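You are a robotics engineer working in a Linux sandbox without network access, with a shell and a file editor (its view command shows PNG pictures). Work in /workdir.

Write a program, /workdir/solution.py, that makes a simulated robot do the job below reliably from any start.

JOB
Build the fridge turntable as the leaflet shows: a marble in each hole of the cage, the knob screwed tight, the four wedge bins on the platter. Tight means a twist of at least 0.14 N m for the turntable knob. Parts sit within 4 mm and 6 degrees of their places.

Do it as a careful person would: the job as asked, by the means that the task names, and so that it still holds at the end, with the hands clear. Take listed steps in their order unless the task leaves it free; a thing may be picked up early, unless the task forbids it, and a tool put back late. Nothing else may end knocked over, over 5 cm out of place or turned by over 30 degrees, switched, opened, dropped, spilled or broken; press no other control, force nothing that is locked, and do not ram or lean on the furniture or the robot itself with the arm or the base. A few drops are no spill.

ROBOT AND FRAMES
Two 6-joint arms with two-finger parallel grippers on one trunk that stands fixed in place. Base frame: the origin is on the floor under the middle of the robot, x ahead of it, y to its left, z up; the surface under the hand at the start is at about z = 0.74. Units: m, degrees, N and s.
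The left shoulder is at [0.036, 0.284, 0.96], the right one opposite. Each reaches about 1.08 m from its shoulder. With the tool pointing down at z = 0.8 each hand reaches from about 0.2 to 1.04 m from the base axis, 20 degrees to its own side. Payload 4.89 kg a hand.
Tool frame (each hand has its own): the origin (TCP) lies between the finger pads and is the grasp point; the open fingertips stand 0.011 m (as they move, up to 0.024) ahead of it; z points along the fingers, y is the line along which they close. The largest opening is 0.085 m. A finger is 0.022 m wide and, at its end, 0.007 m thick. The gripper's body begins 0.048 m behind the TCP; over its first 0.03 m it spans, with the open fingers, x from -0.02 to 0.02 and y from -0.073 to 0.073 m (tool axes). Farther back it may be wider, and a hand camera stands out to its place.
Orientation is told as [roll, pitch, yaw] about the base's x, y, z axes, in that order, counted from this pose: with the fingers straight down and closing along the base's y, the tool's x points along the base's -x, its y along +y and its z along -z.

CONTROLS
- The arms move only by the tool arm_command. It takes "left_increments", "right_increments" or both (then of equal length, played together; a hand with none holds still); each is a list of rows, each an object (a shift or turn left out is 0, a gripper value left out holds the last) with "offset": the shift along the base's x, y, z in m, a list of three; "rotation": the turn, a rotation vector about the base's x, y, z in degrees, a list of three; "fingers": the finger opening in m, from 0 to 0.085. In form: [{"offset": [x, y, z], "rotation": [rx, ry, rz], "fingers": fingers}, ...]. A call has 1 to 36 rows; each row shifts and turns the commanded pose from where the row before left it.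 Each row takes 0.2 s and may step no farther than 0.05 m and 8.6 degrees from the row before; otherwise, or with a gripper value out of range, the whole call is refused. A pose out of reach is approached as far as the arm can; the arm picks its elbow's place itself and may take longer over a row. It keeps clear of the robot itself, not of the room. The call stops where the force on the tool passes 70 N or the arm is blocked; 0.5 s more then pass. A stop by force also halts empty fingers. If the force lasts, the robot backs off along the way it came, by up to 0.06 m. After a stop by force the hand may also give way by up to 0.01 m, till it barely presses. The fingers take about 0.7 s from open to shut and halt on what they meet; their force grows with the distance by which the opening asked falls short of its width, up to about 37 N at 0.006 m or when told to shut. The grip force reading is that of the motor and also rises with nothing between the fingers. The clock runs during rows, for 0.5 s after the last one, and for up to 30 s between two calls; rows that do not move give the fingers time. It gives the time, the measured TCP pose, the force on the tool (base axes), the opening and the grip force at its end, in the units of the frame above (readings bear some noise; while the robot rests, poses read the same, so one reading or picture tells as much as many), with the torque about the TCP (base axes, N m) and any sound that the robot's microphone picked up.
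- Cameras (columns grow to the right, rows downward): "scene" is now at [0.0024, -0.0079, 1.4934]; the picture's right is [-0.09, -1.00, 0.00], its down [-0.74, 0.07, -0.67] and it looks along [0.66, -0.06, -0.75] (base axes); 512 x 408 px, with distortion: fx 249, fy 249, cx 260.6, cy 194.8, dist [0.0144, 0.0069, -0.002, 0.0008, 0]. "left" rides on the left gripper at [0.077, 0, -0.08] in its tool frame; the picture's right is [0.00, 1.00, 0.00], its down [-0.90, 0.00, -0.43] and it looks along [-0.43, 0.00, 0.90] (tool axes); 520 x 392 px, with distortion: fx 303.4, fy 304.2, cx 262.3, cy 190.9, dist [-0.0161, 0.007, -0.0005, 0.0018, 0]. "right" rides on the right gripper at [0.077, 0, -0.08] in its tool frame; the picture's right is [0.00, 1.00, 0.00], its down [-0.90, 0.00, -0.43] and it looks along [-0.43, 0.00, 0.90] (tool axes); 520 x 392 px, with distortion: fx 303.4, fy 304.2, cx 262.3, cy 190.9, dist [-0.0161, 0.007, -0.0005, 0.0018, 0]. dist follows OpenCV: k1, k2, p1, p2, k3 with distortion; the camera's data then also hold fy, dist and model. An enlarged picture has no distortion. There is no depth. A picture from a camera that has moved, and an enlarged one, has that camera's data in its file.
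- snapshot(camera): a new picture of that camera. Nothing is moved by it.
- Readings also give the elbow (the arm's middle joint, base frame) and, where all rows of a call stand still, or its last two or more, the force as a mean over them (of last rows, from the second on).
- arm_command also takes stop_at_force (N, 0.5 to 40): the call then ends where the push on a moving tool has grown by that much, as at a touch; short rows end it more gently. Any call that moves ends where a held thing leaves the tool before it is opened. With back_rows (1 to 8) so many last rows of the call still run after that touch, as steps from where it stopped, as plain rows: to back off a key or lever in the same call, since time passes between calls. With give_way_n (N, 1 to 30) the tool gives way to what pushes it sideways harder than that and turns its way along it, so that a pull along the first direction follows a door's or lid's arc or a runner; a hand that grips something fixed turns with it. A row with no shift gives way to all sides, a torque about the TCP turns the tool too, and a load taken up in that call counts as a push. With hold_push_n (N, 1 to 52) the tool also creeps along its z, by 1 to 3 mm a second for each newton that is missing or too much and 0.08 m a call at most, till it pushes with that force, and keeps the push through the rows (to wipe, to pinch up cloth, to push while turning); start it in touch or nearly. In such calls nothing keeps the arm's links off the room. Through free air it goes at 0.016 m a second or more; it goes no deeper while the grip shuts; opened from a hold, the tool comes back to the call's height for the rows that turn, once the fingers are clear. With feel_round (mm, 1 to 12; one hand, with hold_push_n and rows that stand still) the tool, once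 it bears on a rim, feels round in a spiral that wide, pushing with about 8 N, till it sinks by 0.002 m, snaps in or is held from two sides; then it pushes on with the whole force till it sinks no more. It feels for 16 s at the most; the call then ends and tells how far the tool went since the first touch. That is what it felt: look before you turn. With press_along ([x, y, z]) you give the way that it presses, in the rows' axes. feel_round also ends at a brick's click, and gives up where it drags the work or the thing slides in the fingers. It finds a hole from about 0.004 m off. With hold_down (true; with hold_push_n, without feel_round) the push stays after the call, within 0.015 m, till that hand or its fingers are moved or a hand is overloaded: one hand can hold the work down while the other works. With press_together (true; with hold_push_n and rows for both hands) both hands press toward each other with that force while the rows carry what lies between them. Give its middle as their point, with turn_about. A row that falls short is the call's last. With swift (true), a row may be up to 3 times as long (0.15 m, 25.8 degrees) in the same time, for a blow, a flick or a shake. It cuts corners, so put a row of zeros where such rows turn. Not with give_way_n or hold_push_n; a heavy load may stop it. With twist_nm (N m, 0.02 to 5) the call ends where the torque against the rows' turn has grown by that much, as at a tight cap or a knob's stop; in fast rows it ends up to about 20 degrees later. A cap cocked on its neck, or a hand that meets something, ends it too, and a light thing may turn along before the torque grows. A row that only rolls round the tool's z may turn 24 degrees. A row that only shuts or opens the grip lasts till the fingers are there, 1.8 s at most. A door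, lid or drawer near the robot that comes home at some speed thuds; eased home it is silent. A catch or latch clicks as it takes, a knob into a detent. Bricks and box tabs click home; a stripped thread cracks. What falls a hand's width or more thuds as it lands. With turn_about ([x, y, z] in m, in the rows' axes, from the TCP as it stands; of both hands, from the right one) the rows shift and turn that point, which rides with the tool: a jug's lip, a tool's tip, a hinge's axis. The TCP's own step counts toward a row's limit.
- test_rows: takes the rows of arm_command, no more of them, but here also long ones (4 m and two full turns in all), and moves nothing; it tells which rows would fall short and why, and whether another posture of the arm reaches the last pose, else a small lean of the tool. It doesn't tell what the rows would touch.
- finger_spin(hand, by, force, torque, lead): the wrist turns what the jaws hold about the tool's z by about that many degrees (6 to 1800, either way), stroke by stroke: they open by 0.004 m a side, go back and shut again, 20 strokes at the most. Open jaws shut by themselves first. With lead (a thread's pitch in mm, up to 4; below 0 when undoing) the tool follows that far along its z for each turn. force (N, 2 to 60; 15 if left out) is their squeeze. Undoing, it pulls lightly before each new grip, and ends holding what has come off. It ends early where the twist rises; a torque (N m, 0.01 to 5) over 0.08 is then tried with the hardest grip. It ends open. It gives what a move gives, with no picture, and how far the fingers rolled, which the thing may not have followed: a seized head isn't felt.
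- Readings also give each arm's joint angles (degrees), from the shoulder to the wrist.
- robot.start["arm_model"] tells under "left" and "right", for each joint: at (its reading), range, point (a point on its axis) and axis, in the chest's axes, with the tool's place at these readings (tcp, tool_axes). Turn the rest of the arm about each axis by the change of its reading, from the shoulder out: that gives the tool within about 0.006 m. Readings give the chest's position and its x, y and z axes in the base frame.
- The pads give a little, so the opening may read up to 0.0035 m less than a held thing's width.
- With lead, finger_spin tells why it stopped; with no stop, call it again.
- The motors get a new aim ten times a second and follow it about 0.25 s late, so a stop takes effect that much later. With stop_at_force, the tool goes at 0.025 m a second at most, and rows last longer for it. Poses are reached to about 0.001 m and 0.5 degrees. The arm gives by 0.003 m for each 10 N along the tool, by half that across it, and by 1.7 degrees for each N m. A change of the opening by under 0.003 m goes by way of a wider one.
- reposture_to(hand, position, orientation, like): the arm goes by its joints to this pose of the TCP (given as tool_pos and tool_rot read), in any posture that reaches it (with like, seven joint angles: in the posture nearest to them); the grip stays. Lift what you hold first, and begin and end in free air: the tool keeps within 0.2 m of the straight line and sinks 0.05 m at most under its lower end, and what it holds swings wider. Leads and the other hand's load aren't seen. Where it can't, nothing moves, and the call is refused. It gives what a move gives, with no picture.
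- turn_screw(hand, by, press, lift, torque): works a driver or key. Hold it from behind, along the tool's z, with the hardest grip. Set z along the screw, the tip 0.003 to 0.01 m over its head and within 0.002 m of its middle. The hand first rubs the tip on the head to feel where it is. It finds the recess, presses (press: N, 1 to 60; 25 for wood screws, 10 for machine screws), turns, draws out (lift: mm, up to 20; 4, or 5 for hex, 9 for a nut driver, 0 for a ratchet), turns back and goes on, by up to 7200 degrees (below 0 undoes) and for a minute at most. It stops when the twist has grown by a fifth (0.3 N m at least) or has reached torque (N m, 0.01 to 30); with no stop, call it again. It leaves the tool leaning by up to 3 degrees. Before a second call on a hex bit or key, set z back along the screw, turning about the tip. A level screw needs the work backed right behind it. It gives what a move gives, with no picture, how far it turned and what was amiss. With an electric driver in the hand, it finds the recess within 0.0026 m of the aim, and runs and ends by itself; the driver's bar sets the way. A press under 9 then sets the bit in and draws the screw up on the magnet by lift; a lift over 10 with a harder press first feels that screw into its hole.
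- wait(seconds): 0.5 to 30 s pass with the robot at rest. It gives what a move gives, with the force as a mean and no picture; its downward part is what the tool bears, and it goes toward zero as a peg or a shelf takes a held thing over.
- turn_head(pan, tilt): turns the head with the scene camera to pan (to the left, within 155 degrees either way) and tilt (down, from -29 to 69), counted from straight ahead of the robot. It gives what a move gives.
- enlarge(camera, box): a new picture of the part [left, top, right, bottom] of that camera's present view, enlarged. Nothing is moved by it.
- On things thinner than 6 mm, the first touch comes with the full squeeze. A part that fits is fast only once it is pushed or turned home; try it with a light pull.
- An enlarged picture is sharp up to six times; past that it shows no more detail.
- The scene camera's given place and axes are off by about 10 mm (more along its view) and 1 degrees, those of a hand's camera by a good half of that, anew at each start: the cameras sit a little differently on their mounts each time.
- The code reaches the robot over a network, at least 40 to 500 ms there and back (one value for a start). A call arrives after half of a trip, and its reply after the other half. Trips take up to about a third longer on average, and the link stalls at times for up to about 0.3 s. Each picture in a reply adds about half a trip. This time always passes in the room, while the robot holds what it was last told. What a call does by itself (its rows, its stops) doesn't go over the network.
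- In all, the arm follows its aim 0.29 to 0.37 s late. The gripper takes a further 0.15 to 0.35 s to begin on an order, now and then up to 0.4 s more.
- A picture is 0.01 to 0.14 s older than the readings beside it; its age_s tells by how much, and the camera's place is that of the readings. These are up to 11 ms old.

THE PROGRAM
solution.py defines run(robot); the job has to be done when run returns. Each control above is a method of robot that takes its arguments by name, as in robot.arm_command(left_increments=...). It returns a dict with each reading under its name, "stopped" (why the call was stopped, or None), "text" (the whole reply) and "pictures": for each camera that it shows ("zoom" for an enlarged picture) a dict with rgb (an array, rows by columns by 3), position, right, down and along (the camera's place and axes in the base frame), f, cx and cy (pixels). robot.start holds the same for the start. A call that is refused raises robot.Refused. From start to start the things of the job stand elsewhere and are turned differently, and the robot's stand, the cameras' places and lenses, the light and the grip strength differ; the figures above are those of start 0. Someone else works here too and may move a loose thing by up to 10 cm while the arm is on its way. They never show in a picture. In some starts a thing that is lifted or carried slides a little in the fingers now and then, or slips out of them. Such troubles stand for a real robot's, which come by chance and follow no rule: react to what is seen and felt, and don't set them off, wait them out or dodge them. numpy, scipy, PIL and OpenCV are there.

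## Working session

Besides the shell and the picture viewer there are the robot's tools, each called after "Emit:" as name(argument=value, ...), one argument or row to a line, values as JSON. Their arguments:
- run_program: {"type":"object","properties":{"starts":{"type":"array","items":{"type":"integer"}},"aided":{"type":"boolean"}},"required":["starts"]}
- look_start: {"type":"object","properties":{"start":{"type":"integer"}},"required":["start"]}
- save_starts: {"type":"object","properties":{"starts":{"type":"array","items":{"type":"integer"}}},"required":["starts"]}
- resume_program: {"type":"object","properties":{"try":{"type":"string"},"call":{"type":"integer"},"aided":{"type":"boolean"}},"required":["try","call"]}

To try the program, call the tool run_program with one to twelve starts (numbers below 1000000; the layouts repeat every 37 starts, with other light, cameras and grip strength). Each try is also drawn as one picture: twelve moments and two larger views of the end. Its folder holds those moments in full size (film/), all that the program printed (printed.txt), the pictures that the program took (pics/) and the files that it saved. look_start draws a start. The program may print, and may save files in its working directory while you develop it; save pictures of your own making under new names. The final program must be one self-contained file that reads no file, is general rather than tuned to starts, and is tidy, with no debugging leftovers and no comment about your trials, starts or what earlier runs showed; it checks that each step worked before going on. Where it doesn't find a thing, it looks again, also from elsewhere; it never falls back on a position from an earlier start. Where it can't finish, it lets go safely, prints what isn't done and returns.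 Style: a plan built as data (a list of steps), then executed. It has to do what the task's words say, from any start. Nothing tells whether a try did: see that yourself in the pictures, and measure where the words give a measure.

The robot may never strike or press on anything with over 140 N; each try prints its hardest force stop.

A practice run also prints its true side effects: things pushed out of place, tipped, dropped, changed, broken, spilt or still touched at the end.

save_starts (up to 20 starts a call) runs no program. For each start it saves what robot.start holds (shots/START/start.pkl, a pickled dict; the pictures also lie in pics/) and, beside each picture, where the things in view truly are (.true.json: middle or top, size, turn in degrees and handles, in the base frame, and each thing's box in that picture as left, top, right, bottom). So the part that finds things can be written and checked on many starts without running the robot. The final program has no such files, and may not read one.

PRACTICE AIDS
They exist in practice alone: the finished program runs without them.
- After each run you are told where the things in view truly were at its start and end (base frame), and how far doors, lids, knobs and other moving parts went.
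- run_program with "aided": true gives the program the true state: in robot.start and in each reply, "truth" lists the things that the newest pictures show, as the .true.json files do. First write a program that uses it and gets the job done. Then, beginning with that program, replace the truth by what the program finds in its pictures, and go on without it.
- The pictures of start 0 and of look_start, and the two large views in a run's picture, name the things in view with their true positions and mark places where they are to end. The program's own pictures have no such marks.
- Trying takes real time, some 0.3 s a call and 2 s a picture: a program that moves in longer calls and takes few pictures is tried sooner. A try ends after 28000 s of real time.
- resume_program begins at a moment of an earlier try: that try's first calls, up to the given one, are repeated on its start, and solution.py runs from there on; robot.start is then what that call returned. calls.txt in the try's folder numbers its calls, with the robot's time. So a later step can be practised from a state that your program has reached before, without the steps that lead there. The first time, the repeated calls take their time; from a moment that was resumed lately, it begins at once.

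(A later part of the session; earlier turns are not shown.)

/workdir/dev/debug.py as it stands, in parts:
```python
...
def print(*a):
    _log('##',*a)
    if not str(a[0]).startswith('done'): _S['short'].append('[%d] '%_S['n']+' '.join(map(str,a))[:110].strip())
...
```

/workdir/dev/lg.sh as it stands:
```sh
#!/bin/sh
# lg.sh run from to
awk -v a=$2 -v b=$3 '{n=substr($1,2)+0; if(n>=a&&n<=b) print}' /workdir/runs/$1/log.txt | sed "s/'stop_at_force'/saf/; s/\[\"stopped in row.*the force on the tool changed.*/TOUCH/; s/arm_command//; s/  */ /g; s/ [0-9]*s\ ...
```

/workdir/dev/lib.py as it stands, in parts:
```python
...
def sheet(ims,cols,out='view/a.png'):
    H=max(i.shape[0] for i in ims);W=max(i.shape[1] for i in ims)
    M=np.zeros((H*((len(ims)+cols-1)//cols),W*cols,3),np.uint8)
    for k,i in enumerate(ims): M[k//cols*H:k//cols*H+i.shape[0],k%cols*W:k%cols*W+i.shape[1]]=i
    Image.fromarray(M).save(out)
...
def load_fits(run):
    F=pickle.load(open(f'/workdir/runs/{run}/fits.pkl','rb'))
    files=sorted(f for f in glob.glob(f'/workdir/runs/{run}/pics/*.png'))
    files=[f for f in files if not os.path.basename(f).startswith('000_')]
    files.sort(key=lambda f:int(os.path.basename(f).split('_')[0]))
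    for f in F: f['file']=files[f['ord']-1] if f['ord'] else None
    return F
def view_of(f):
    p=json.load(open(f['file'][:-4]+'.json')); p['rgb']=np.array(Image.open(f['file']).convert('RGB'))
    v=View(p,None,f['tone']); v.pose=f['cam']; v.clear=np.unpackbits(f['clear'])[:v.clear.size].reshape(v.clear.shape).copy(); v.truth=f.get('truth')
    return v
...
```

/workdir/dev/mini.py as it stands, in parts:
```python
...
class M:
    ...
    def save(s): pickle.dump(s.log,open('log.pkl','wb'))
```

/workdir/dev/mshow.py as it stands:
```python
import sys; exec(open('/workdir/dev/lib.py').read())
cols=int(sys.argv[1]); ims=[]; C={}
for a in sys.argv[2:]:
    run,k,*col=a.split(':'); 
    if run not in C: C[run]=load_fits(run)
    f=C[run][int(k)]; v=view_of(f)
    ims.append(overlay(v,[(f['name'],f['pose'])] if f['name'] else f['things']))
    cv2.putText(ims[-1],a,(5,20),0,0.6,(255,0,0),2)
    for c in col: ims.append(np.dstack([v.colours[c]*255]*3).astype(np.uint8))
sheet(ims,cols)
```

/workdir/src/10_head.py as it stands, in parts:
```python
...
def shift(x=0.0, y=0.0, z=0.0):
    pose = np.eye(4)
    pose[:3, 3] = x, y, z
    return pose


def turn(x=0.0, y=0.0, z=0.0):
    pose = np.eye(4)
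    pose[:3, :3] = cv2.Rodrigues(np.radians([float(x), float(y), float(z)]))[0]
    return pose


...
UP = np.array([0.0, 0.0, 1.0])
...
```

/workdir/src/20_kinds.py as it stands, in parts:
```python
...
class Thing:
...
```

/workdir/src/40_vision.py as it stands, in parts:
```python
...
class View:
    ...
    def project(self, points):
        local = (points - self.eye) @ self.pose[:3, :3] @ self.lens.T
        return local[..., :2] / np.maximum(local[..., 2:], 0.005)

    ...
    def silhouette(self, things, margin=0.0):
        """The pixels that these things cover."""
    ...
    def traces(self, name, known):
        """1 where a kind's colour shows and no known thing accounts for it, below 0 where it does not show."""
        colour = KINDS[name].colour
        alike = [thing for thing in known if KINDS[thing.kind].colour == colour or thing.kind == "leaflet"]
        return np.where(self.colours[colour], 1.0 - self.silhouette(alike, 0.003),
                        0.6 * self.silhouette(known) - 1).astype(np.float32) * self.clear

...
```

View /workdir/view/a.png

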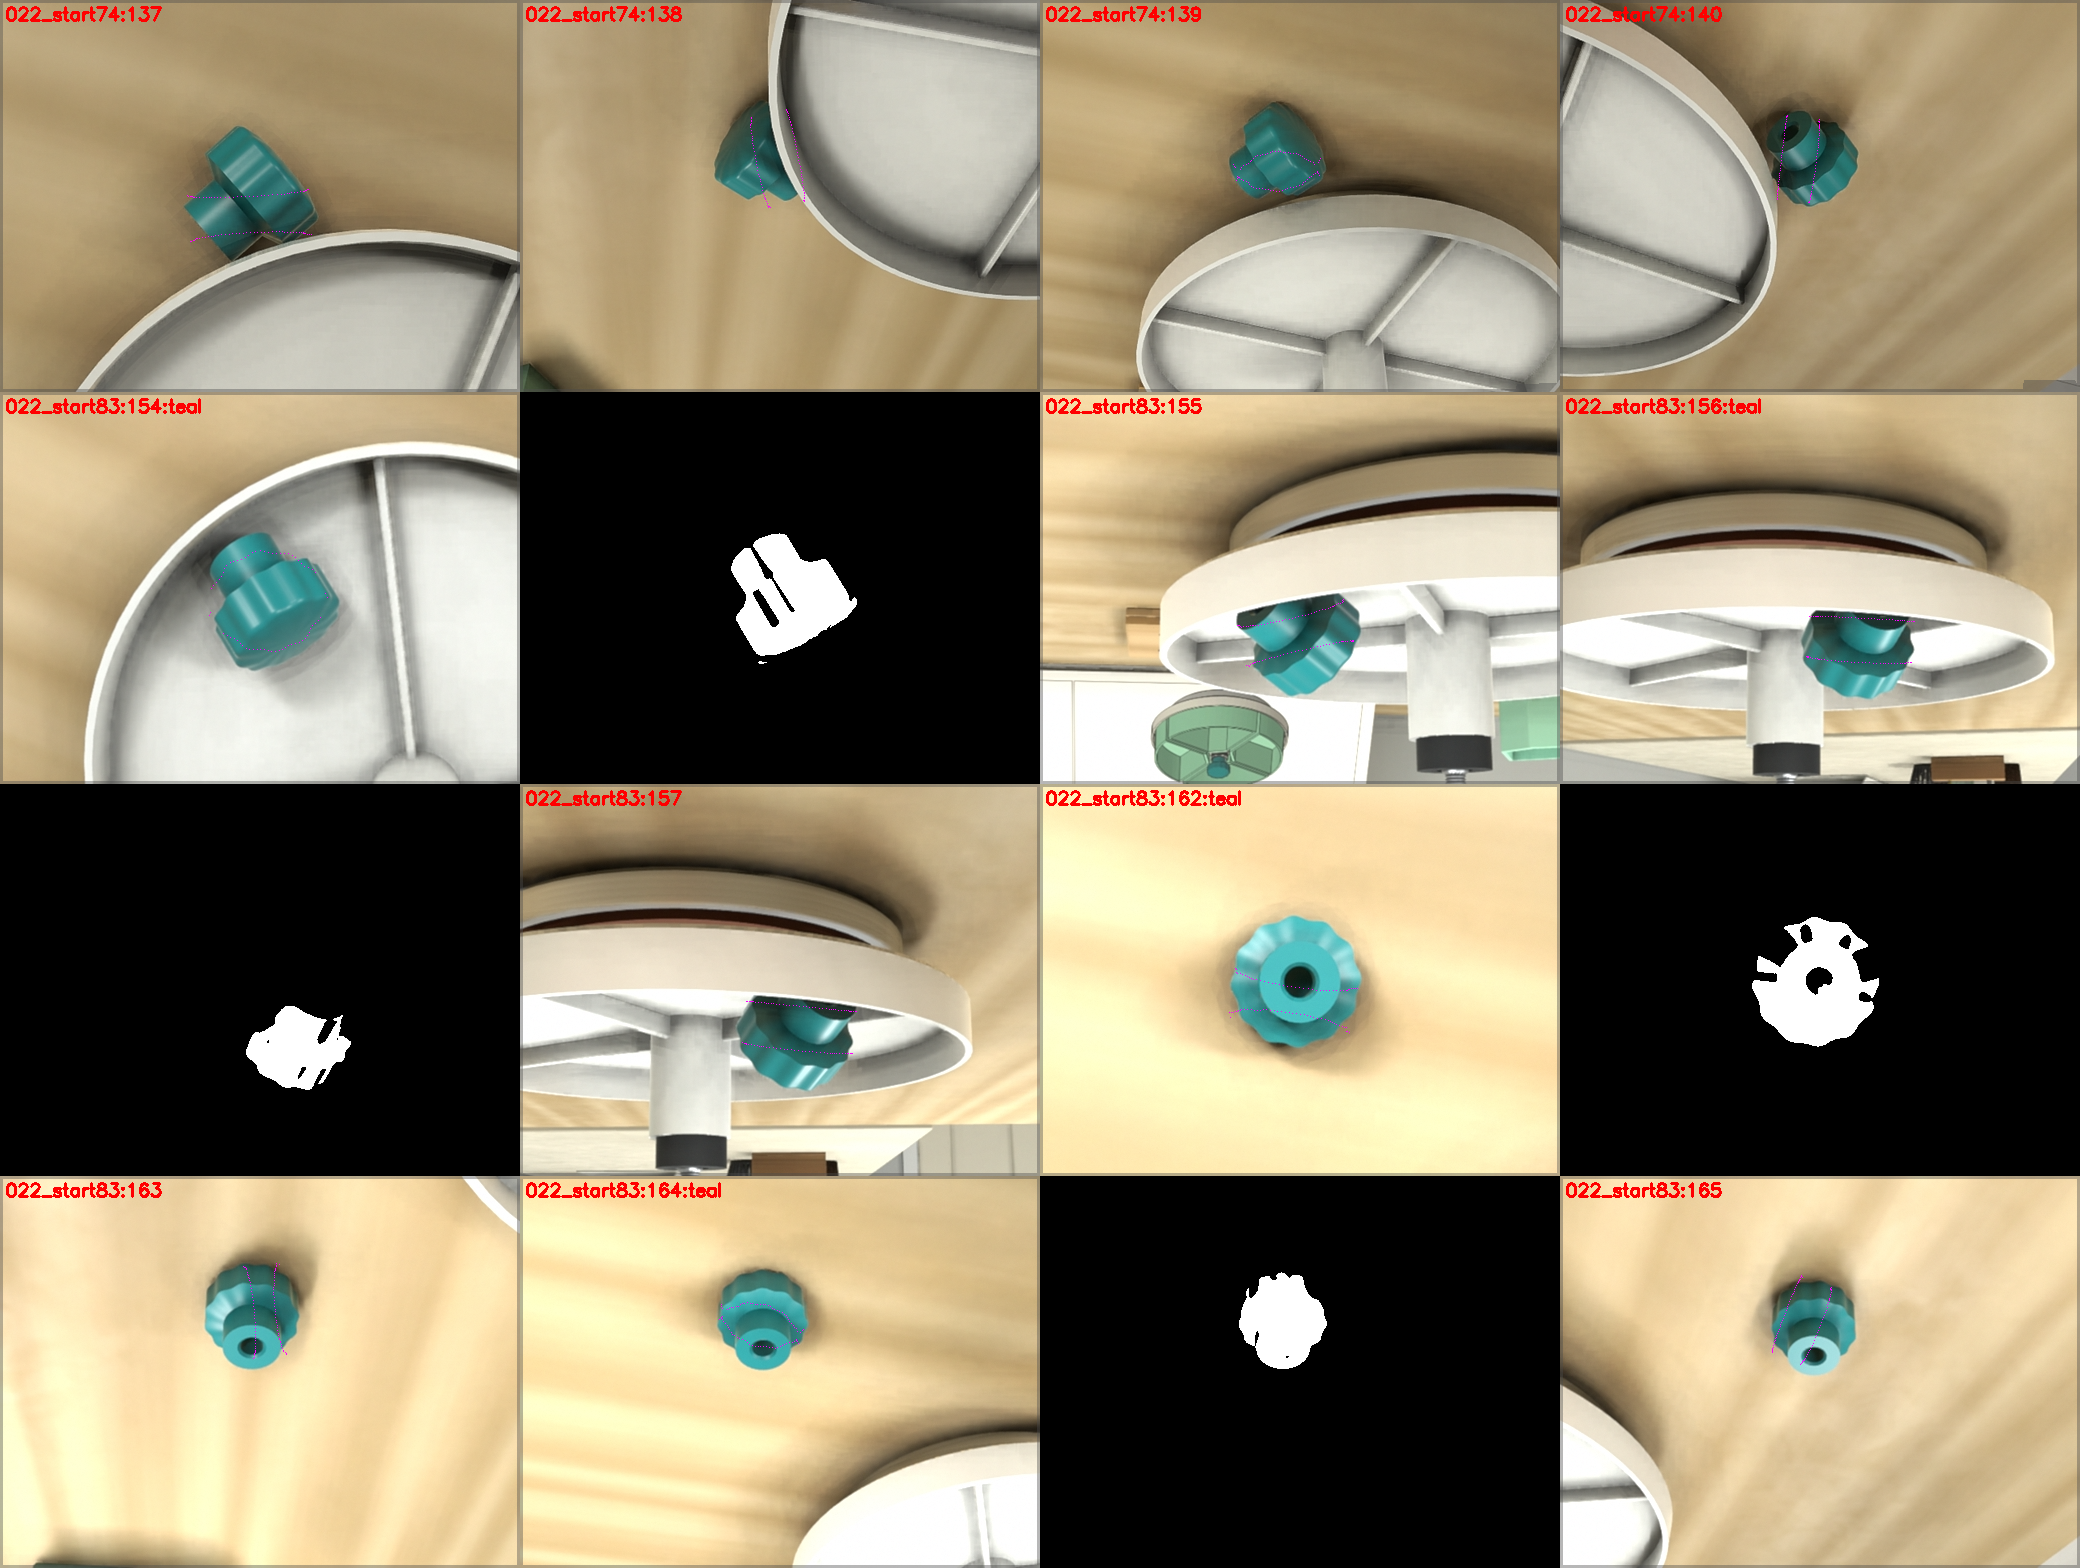

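```bash
cd /workdir && python3 - <<'E'
exec(open('dev/lib.py').read())
F=load_fits('022_start83'); fs=F[162:166]; V=[view_of(f) for f in fs]
known=[Thing(*k) for k in fs[0]['known']]
tr=[v.traces('knob',known) for v in V]
true=shift(.504,-.176,.770)@turn(x=180)
ims=[]
for pose in (true,fs[0]['pose']):
    M=[v.silhouette([Thing('knob',pose)]) for v in V]
    print(sum((t*m).sum() for t,m in zip(tr,M)),[round(float((t*m).clip(0).sum()/m.sum()),2) for t,m in zip(tr,M)])
    for v,m in zip(V,M):
        im=v.rgb.clip(0,255).astype(np.uint8).copy(); cv2.drawContours(im,cv2.findContours(m,cv2.RETR_LIST,1)[0],-1,(255,0,0)); c=v.project(true[:3,3]-0.015*UP).astype(int)
        ims.append(cv2.resize(im[max(c[1]-100,0):c[1]+100,c[0]-100:c[0]+100],None,fx=1.6,fy=1.6))
sheet(ims,4)
E
```

```text
14399.0 [0.76, 0.7, 0.8, 0.5]
14970.0 [0.77, 0.72, 0.81, 0.58]
```

View /workdir/view/a.png

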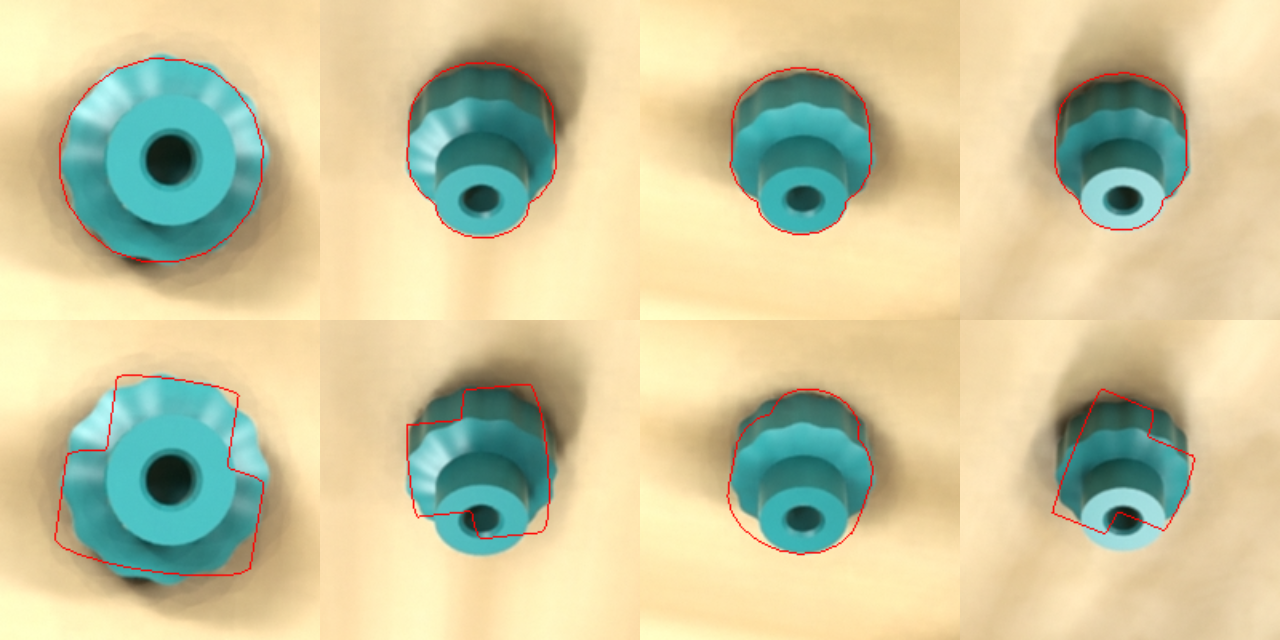

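```bash
cd /workdir && grep -l "slipped" runs/0{0*,10,11,12,13,14}_*/log.txt 2>/dev/null | while read f; do echo == $f; n=$(grep -m1 "slipped" $f | sed 's/^\[\([0-9]*\).*/\1/'); grep -m1 -B4 "slipped" $f | sed 's/  */ /g' | cut -c1-250; done; python3 dev/mshow.py 4 022_start75:384 022_start75:385 022_start75:386 022_start75:387 && python3 -c "
from PIL import Image; i=Image.open('view/a.png'); i.resize((1500,283)).save('view/a.png')"
```

```text
== runs/012_start7/log.txt
[50 101s] fit#20 take/measure cage q 1.00 at [ 697.4 -291.3 748.9] moved [ 0.1 -0.2 0. ] tilt 0.0 yaw 6.3 col 0.70 
[52 107s] arm_command right {'stop_at_force': 4.0} [0.7026, -0.2898, 0.7722] [0.1, 35.1, 6.6] F [0.2, 0.5, 1.0] Tz 0.0 w 0.05 []
[54 111s] taken w 0.033
[55 114s] arm_command right {} [0.7021, -0.2877, 0.8865] [0.1, 35.0, 6.7] F [0.3, -0.2, 0.1] Tz -0.01 w 0.0 ['stopped in row 9 (right hand): the held thing left the tool; the commanded pose is now the measured one']
[55 114s] ## setback: the cage slipped out of the right hand
== runs/012_start8/log.txt
[88 165s] fit#31 take/measure cage q 1.00 at [ 419.7 -150.2 749. ] moved [-0.3 -0.1 0. ] tilt 0.0 yaw -15.9 col 0.68 
[91 172s] arm_command right {'stop_at_force': 4.0} [0.425, -0.1488, 0.7743] [0.3, 35.1, 20.4] F [0.1, 0.4, 0.2] Tz 0.02 w 0.0504 []
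[93 176s] taken w 0.034
[94 179s] arm_command right {} [0.4271, -0.1459, 0.8902] [0.3, 35.0, 20.4] F [0.1, -0.6, 0.1] Tz 0.02 w 0.0001 ['stopped in row 9 (right hand): the held thing left the tool; the commanded pose is now the measured one']
[94 179s] ## setback: the cage slipped out of the right hand
== runs/014_start48/log.txt
[341 645s] fit#114 take/measure spacer q 1.00 at [ 858.9 -239.2 745.9] moved [-0.2 -0.3 0. ] tilt 0.0 yaw 0.0 col 1.00 
[343 650s] arm_command right {'stop_at_force': 4.0} [0.8589, -0.2405, 0.7644] [-0.1, -0.2, -0.3] F [0.2, -0.1, -0.2] Tz -0.03 w 0.0439 []
[345 654s] taken w 0.027
[346 658s] arm_command right {} [0.7618, -0.1589, 0.8668] [-0.1, -0.2, 6.4] F [0.6, -0.9, -1.5] Tz -0.03 w 0.0 ['stopped in row 15 (right hand): the held thing left the tool; the commanded pose is now the measured one']
[346 658s] ## setback: the spacer slipped out of the right hand
== runs/014_start7/log.txt
[460 1162s] fit#153 take/measure bin q 0.81 at [902.1 414.3 767.4] moved [ 0.3 -0.2 0. ] tilt 0.0 yaw 17.2 col 0.86 
[462 1168s] arm_command left {'stop_at_force': 4.0} [0.9155, 0.4372, 0.7923] [-0.1, 0.0, -27.9] F [0.4, 0.1, -1.4] Tz -0.02 w 0.0195 []
[464 1172s] taken w 0.004
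[465 1177s] arm_command left {} [0.7098, 0.228, 0.859] [-0.2, 0.1, -9.4] F [0.9, 0.6, -1.6] Tz 0.02 w 0.0 ['stopped in row 21 (left hand): the held thing left the tool; the commanded pose is now the measured one']
[465 1177s] ## setback: the bin slipped out of the left hand
```

View /workdir/view/a.png

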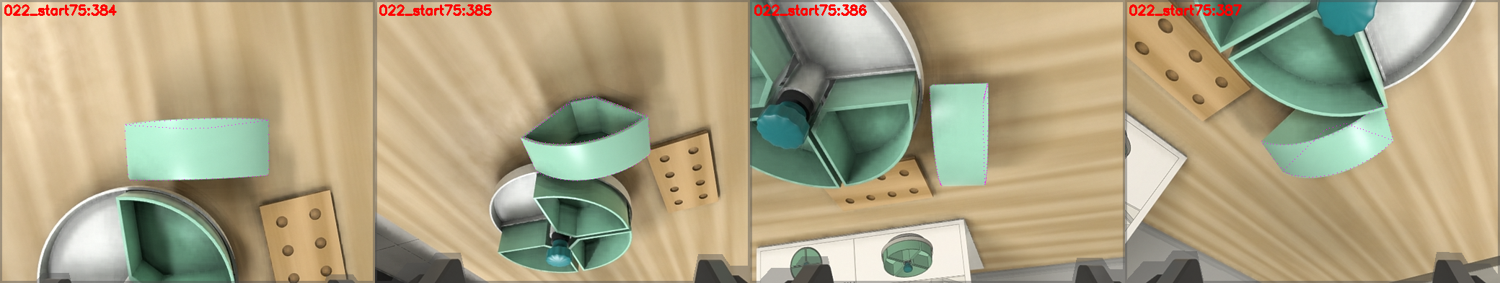

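```bash
cd /workdir && cat dev/drops.py; python3 dev/drops.py 015 | grep marble; python3 dev/drops.py 022 | grep marble; sh dev/lg.sh 022_start83 213 300 170 | grep -E "things|##|patches|take "
```

```text
import re,sys,glob,numpy as np
for run in sorted(glob.glob('/workdir/runs/%s_*'%sys.argv[1]),key=lambda r:int(r.split('start')[-1])):
    L=open(run+'/log.txt').read().split('\n'); prev=None
    for i,l in enumerate(L):
        if 'INJECT' in l:
            kind=l.split('INJECT')[1].split()[0]
            head,tail=l.rsplit('] [',1) if '] [' in l else (l,'')
            if kind in('marble','bin'):
                before=[x for x in L[:i] if ' things pic' in x][-1]
                old=np.array([[float(a),float(b)] for a,b in re.findall(kind[:3]+r'\((-?\d+),(-?\d+)\)',before)]).reshape(-1,2)
                T=eval('['+tail) if tail else []
                tail=[(np.round(np.array(c)*1000).astype(int).tolist(),t) for c,t in T if (not len(old) or np.linalg.norm(old-np.array(c[:2])*1000,axis=1).min()>15) and abs(c[2]-(.76 if kind=='marble' else .801))>.0006]
            print(run.split('/')[-1],re.sub(' +',' ',head).replace('## INJECT',''),tail)
015_start0 [111 191s]  marble row 12 at [ 766.8 -168.5 833.9] v [-74.9 67.4 0.  [([1061, -425, 750], 95), ([993, -461, 750], 66)]
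015_start0 [231 376s]  marble row 16 at [ 691.2 -116.9 883.3] v [-51.5 -17. 0.  [([815, -215, 750], 0), ([213, 196, 10], 87)]
015_start1 [109 202s]  marble row 24 at [708.4 3.2 879.2] v [-60.2 100.7 0.  [([763, 62, 750], 60)]
015_start1 [174 315s]  marble row 30 at [687.8 35.7 808.7] v [ 0. 0. -13.8 [([684, 9, 767], 151)]
015_start1 [238 432s]  marble row 24 at [674.4 -68.8 809.6] v [ 0. 0. -34.2 [([684, 9, 767], 151)]
015_start1 [335 621s]  marble row 20 at [732.4 29.7 832.9] v [-23.2 -16.6 0.  [([799, -200, 750], 62)]
015_start2 [114 197s]  marble row 20 at [718.5 -43. 881.8] v [-6.6 14.9 0.  []
015_start2 [160 278s]  marble row 9 at [ 796.2 -185.7 834. ] v [-97.7 39.2 0.  [([770, -215, 750], 12)]
015_start2 [225 382s]  marble row 14 at [ 703.1 -151.4 833. ] v [36.3 6.3 0.  []
015_start2 [316 559s]  marble row 23 at [791.9 -86.1 819.8] v [ 0. 0. -43.8 []
015_start3 [85 163s]  marble row 24 at [498.1 -92.1 832.2] v [-46. 34.2 0.  [([2, -442, 10], 14)]
015_start3 [147 269s]  marble row 14 at [ 702.9 -172.1 881.9] v [-87.5 74.5 0.  [([684, -155, 750], 85), ([2, -442, 10], 14)]
015_start3 [264 478s]  marble row 4 at [ 683. -153.4 832.3] v [ 0. 0. 11.3 [([2, -442, 10], 14)]
015_start3 [327 585s]  marble row 16 at [561.9 -8.7 843.6] v [-43. 30.4 0.  [([123, 613, 10], 122), ([2, -442, 10], 14)]
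015_start7 [116 244s]  marble row 10 at [ 829.9 -277.3 832.5] v [-91.1 72.9 0.  [([811, -261, 750], 79)]
015_start8 [222 432s]  marble row 7 at [549.7 -14.3 833. ] v [47.8 50.5 0.  [([555, -7, 750], 29)]
015_start10 [216 448s]  marble row 6 at [772.5 77.2 880.8] v [ 0. 0. 12.9 []
015_start10 [282 572s]  marble row 16 at [633.5 71.8 833.6] v [ 50.6 -24.8 0.  [([632, 71, 767], 2)]
015_start11 [83 154s]  marble row 22 at [584. -80.3 814.4] v [ 0. 0. -43.5 []
015_start11 [129 236s]  marble row 8 at [ 751.1 -136.2 832.7] v [-37.8 15.1 0.  [([693, -185, 750], 69)]
015_start11 [246 433s]  marble row 4 at [814. -6.6 833.8] v [0. 0. 9.6 []
022_start75 [179 367s]  marble row 13 at [ 716.6 -171.4 804.7] v [-48.1 97.3 1.2 [([708, -149, 750], 129)]
022_start83 [213 413s]  marble row 9 at [634.8 -75.6 808. ] v [22. 32.2 2.  []
[213] ## INJECT marble row 9 at [634.8 -75.6 808. ] v [22. 32.2 2. ] [([0.757, 0.062, 0.75], 0), ([0.921, 0.091, 0.75], 0), ([0.595, -0.057, 0.76], 1), ([0.595, 0.026, 0.
[214] ## setback: the marble slipped out of the right hand
[217] ## done: marble 5 in the cage
[220] things pic 70 lea(1012,-174) boa(801,-62) pla(604,328) bin(1008,334) bin(768,-444) bin(926,190) bin(434,-430) kno(746,-256) spa(764,-182) mar(802,-56) mar(756,62) m
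[224] take right marble [800.4 -56.9 759.2] lean 0 posture 0.716 -53 1.02 open 0.036 gap 4.6
[244] ## done: marble 6 in the cage
[248] things pic 77 lea(1012,-174) boa(801,-62) pla(604,328) bin(1008,334) bin(768,-444) bin(926,190) bin(434,-430) kno(746,-256) spa(766,-178) mar(756,64) mar(920,92)
[252] take left marble [757.1 63.2 749.9] lean 0 posture 0.673 -43 1.01 open 0.036 gap 22.9
[271] ## done: marble 7 in the cage
[274] things pic 84 lea(1012,-174) boa(801,-62) pla(604,328) bin(1008,334) bin(768,-444) bin(434,-430) kno(746,-256) spa(766,-178) bin(930,190) mar(922,92)
[278] take left marble [921.7 91.5 749.9] lean 12 posture 0.791 -74 1.00 open 0.036 gap 11.3
[281] ## setback: the marble is no longer where it was seen
[296] things pic 92 lea(1012,-174) boa(801,-62) pla(604,328) bin(768,-444) bin(434,-430) kno(746,-256) spa(766,-178) bin(932,190) bin(1012,334) mar(920,92)
[297] patches marble pic 92 []
```

```bash
cd /workdir && sh dev/lg.sh 022_start83 274 325 170 | grep -E "fit#|take "; grep -h "take/measure marble" runs/022_*/log.txt runs/014_*/log.txt | sed 's/.* q \([0-9.]*\) .*/\1/' | sort | head -12 | tr '\n' ' '; echo;  grep -h "check_hold marble" runs/022_*/log.txt runs/014_*/log.txt | sed 's/.* q \([0-9.]*\) .*/\1/' | sort | head -12 | tr '\n' ' '
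```

```text
[275] fit#94 inspect/triangulate marble q 0.88 at [924.5 90.9 742.5] moved [ 2.5 -1.1 -7.4] tilt 0.0 yaw 0.0 col 0.78 ERR [ 3.5 -0.1 -7.5] tt 0
[278] fit#95 inspect/triangulate marble q 0.88 at [922.2 91. 747.4] moved [-2.4 0.1 4.9] tilt 0.0 yaw -0.0 col 0.81 ERR [ 1.2 0. -2.6] tt 0
[278] take left marble [921.7 91.5 749.9] lean 12 posture 0.791 -74 1.00 open 0.036 gap 11.3
[281] fit#96 take/measure marble q 0.50 at [921.4 91.6 749.9] moved [-0.3 0.1 0. ] tilt 0.0 yaw 0.0 col 0.80 ERR [ 0.4 0.6 -0.1] tt 0
[284] fit#97 is_seated/sits cage q 0.88 at [636.5 -15.1 758.9] moved [-0. 0.2 0. ] tilt 0.0 yaw 0.3 col 0.80 ERR [ 0.5 0.9 -0.1] tt 0 yawerr 0.3
[284] fit#98 is_seated/sits cage q 0.89 at [636.5 -15.1 758.7] moved [ 0. 0. -0.2] tilt 0.0 yaw 0.3 col 0.80 ERR [ 0.5 0.9 -0.3] tt 0 yawerr 0.3
[287] fit#99 find_turntable/follow_turntable base q 0.89 at [636.4 -14.7 791.4] moved [-0.2 0.4 0. ] tilt 0.0 yaw 0.0 col 0.06 ERR [ 0.4 1.3 -0.6] tt 0
[290] fit#100 find_turntable/follow_turntable base q 0.91 at [636.3 -14.9 791.4] moved [-0.1 -0.2 0. ] tilt 0.0 yaw 0.0 col 0.02 ERR [ 0.3 1.1 -0.6] tt 0
[293] fit#101 is_seated/sits cage q 0.86 at [636.7 -15.2 758.9] moved [ 0.4 -0.4 0. ] tilt 0.0 yaw 0.3 col 0.80 ERR [ 0.7 0.8 -0.1] tt 0 yawerr 0.3
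[293] fit#102 is_seated/sits cage q 0.88 at [636.7 -15.2 758.6] moved [-0. 0. -0.3] tilt 0.1 yaw 0.3 col 0.80 ERR [ 0.7 0.8 -0.4] tt 0 yawerr 0.3
[297] fit#104 locate/measure marble q 0.73 at [920.5 92.3 749.9] moved [0.5 0.3 0. ] tilt 0.0 yaw 0.0 col 0.78 ERR [-0.5 1.3 -0.1] tt 0
[309] fit#107 inspect/triangulate marble q 0.90 at [924.4 91. 743.3] moved [ 4.4 -1. -6.7] tilt 0.0 yaw 0.0 col 0.79 ERR [ 3.4 0. -6.7] tt 0
[312] fit#108 inspect/triangulate marble q 0.87 at [922.2 91.1 747.5] moved [-2.2 0.1 4.2] tilt 0.0 yaw -0.0 col 0.82 ERR [ 1.2 0.1 -2.5] tt 0
[312] take left marble [921.8 91.4 749.9] lean 45 posture 0.717 -145 0.88 open 0.028 gap 8.2
[315] fit#109 take/measure marble q 0.85 at [920.8 91.3 749.9] moved [-1.1 -0.1 0. ] tilt 0.0 yaw 0.0 col 0.95 ERR [-0.2 0.3 -0.1] tt 0
[322] fit#110 carry/check_hold marble q 0.79 at [694.1 -15.4 789.4] moved [0.2 0.3 0.4] tilt 44.8 yaw -31.9 col 0.91 ERR [0.1 0.6 0.4] tt 45
[323] fit#111 carry/follow_turntable base q 0.59 at [636.6 -15.3 791.4] moved [-0.1 -0.1 0. ] tilt 0.0 yaw 0.0 col 0.13 ERR [ 0.6 0.7 -0.6] tt 0
0.50 0.62 0.62 0.65 0.65 0.65 0.67 0.68 0.68 0.70 0.72 0.72 
0.63 0.72 0.74 0.75 0.75 0.75 0.76 0.76 0.76 0.76 0.76 0.76 
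```

```bash
cd /workdir && python3 dev/mshow.py 3 022_start83:96 022_start83:104 022_start83:111
```

```text
(no output)
```

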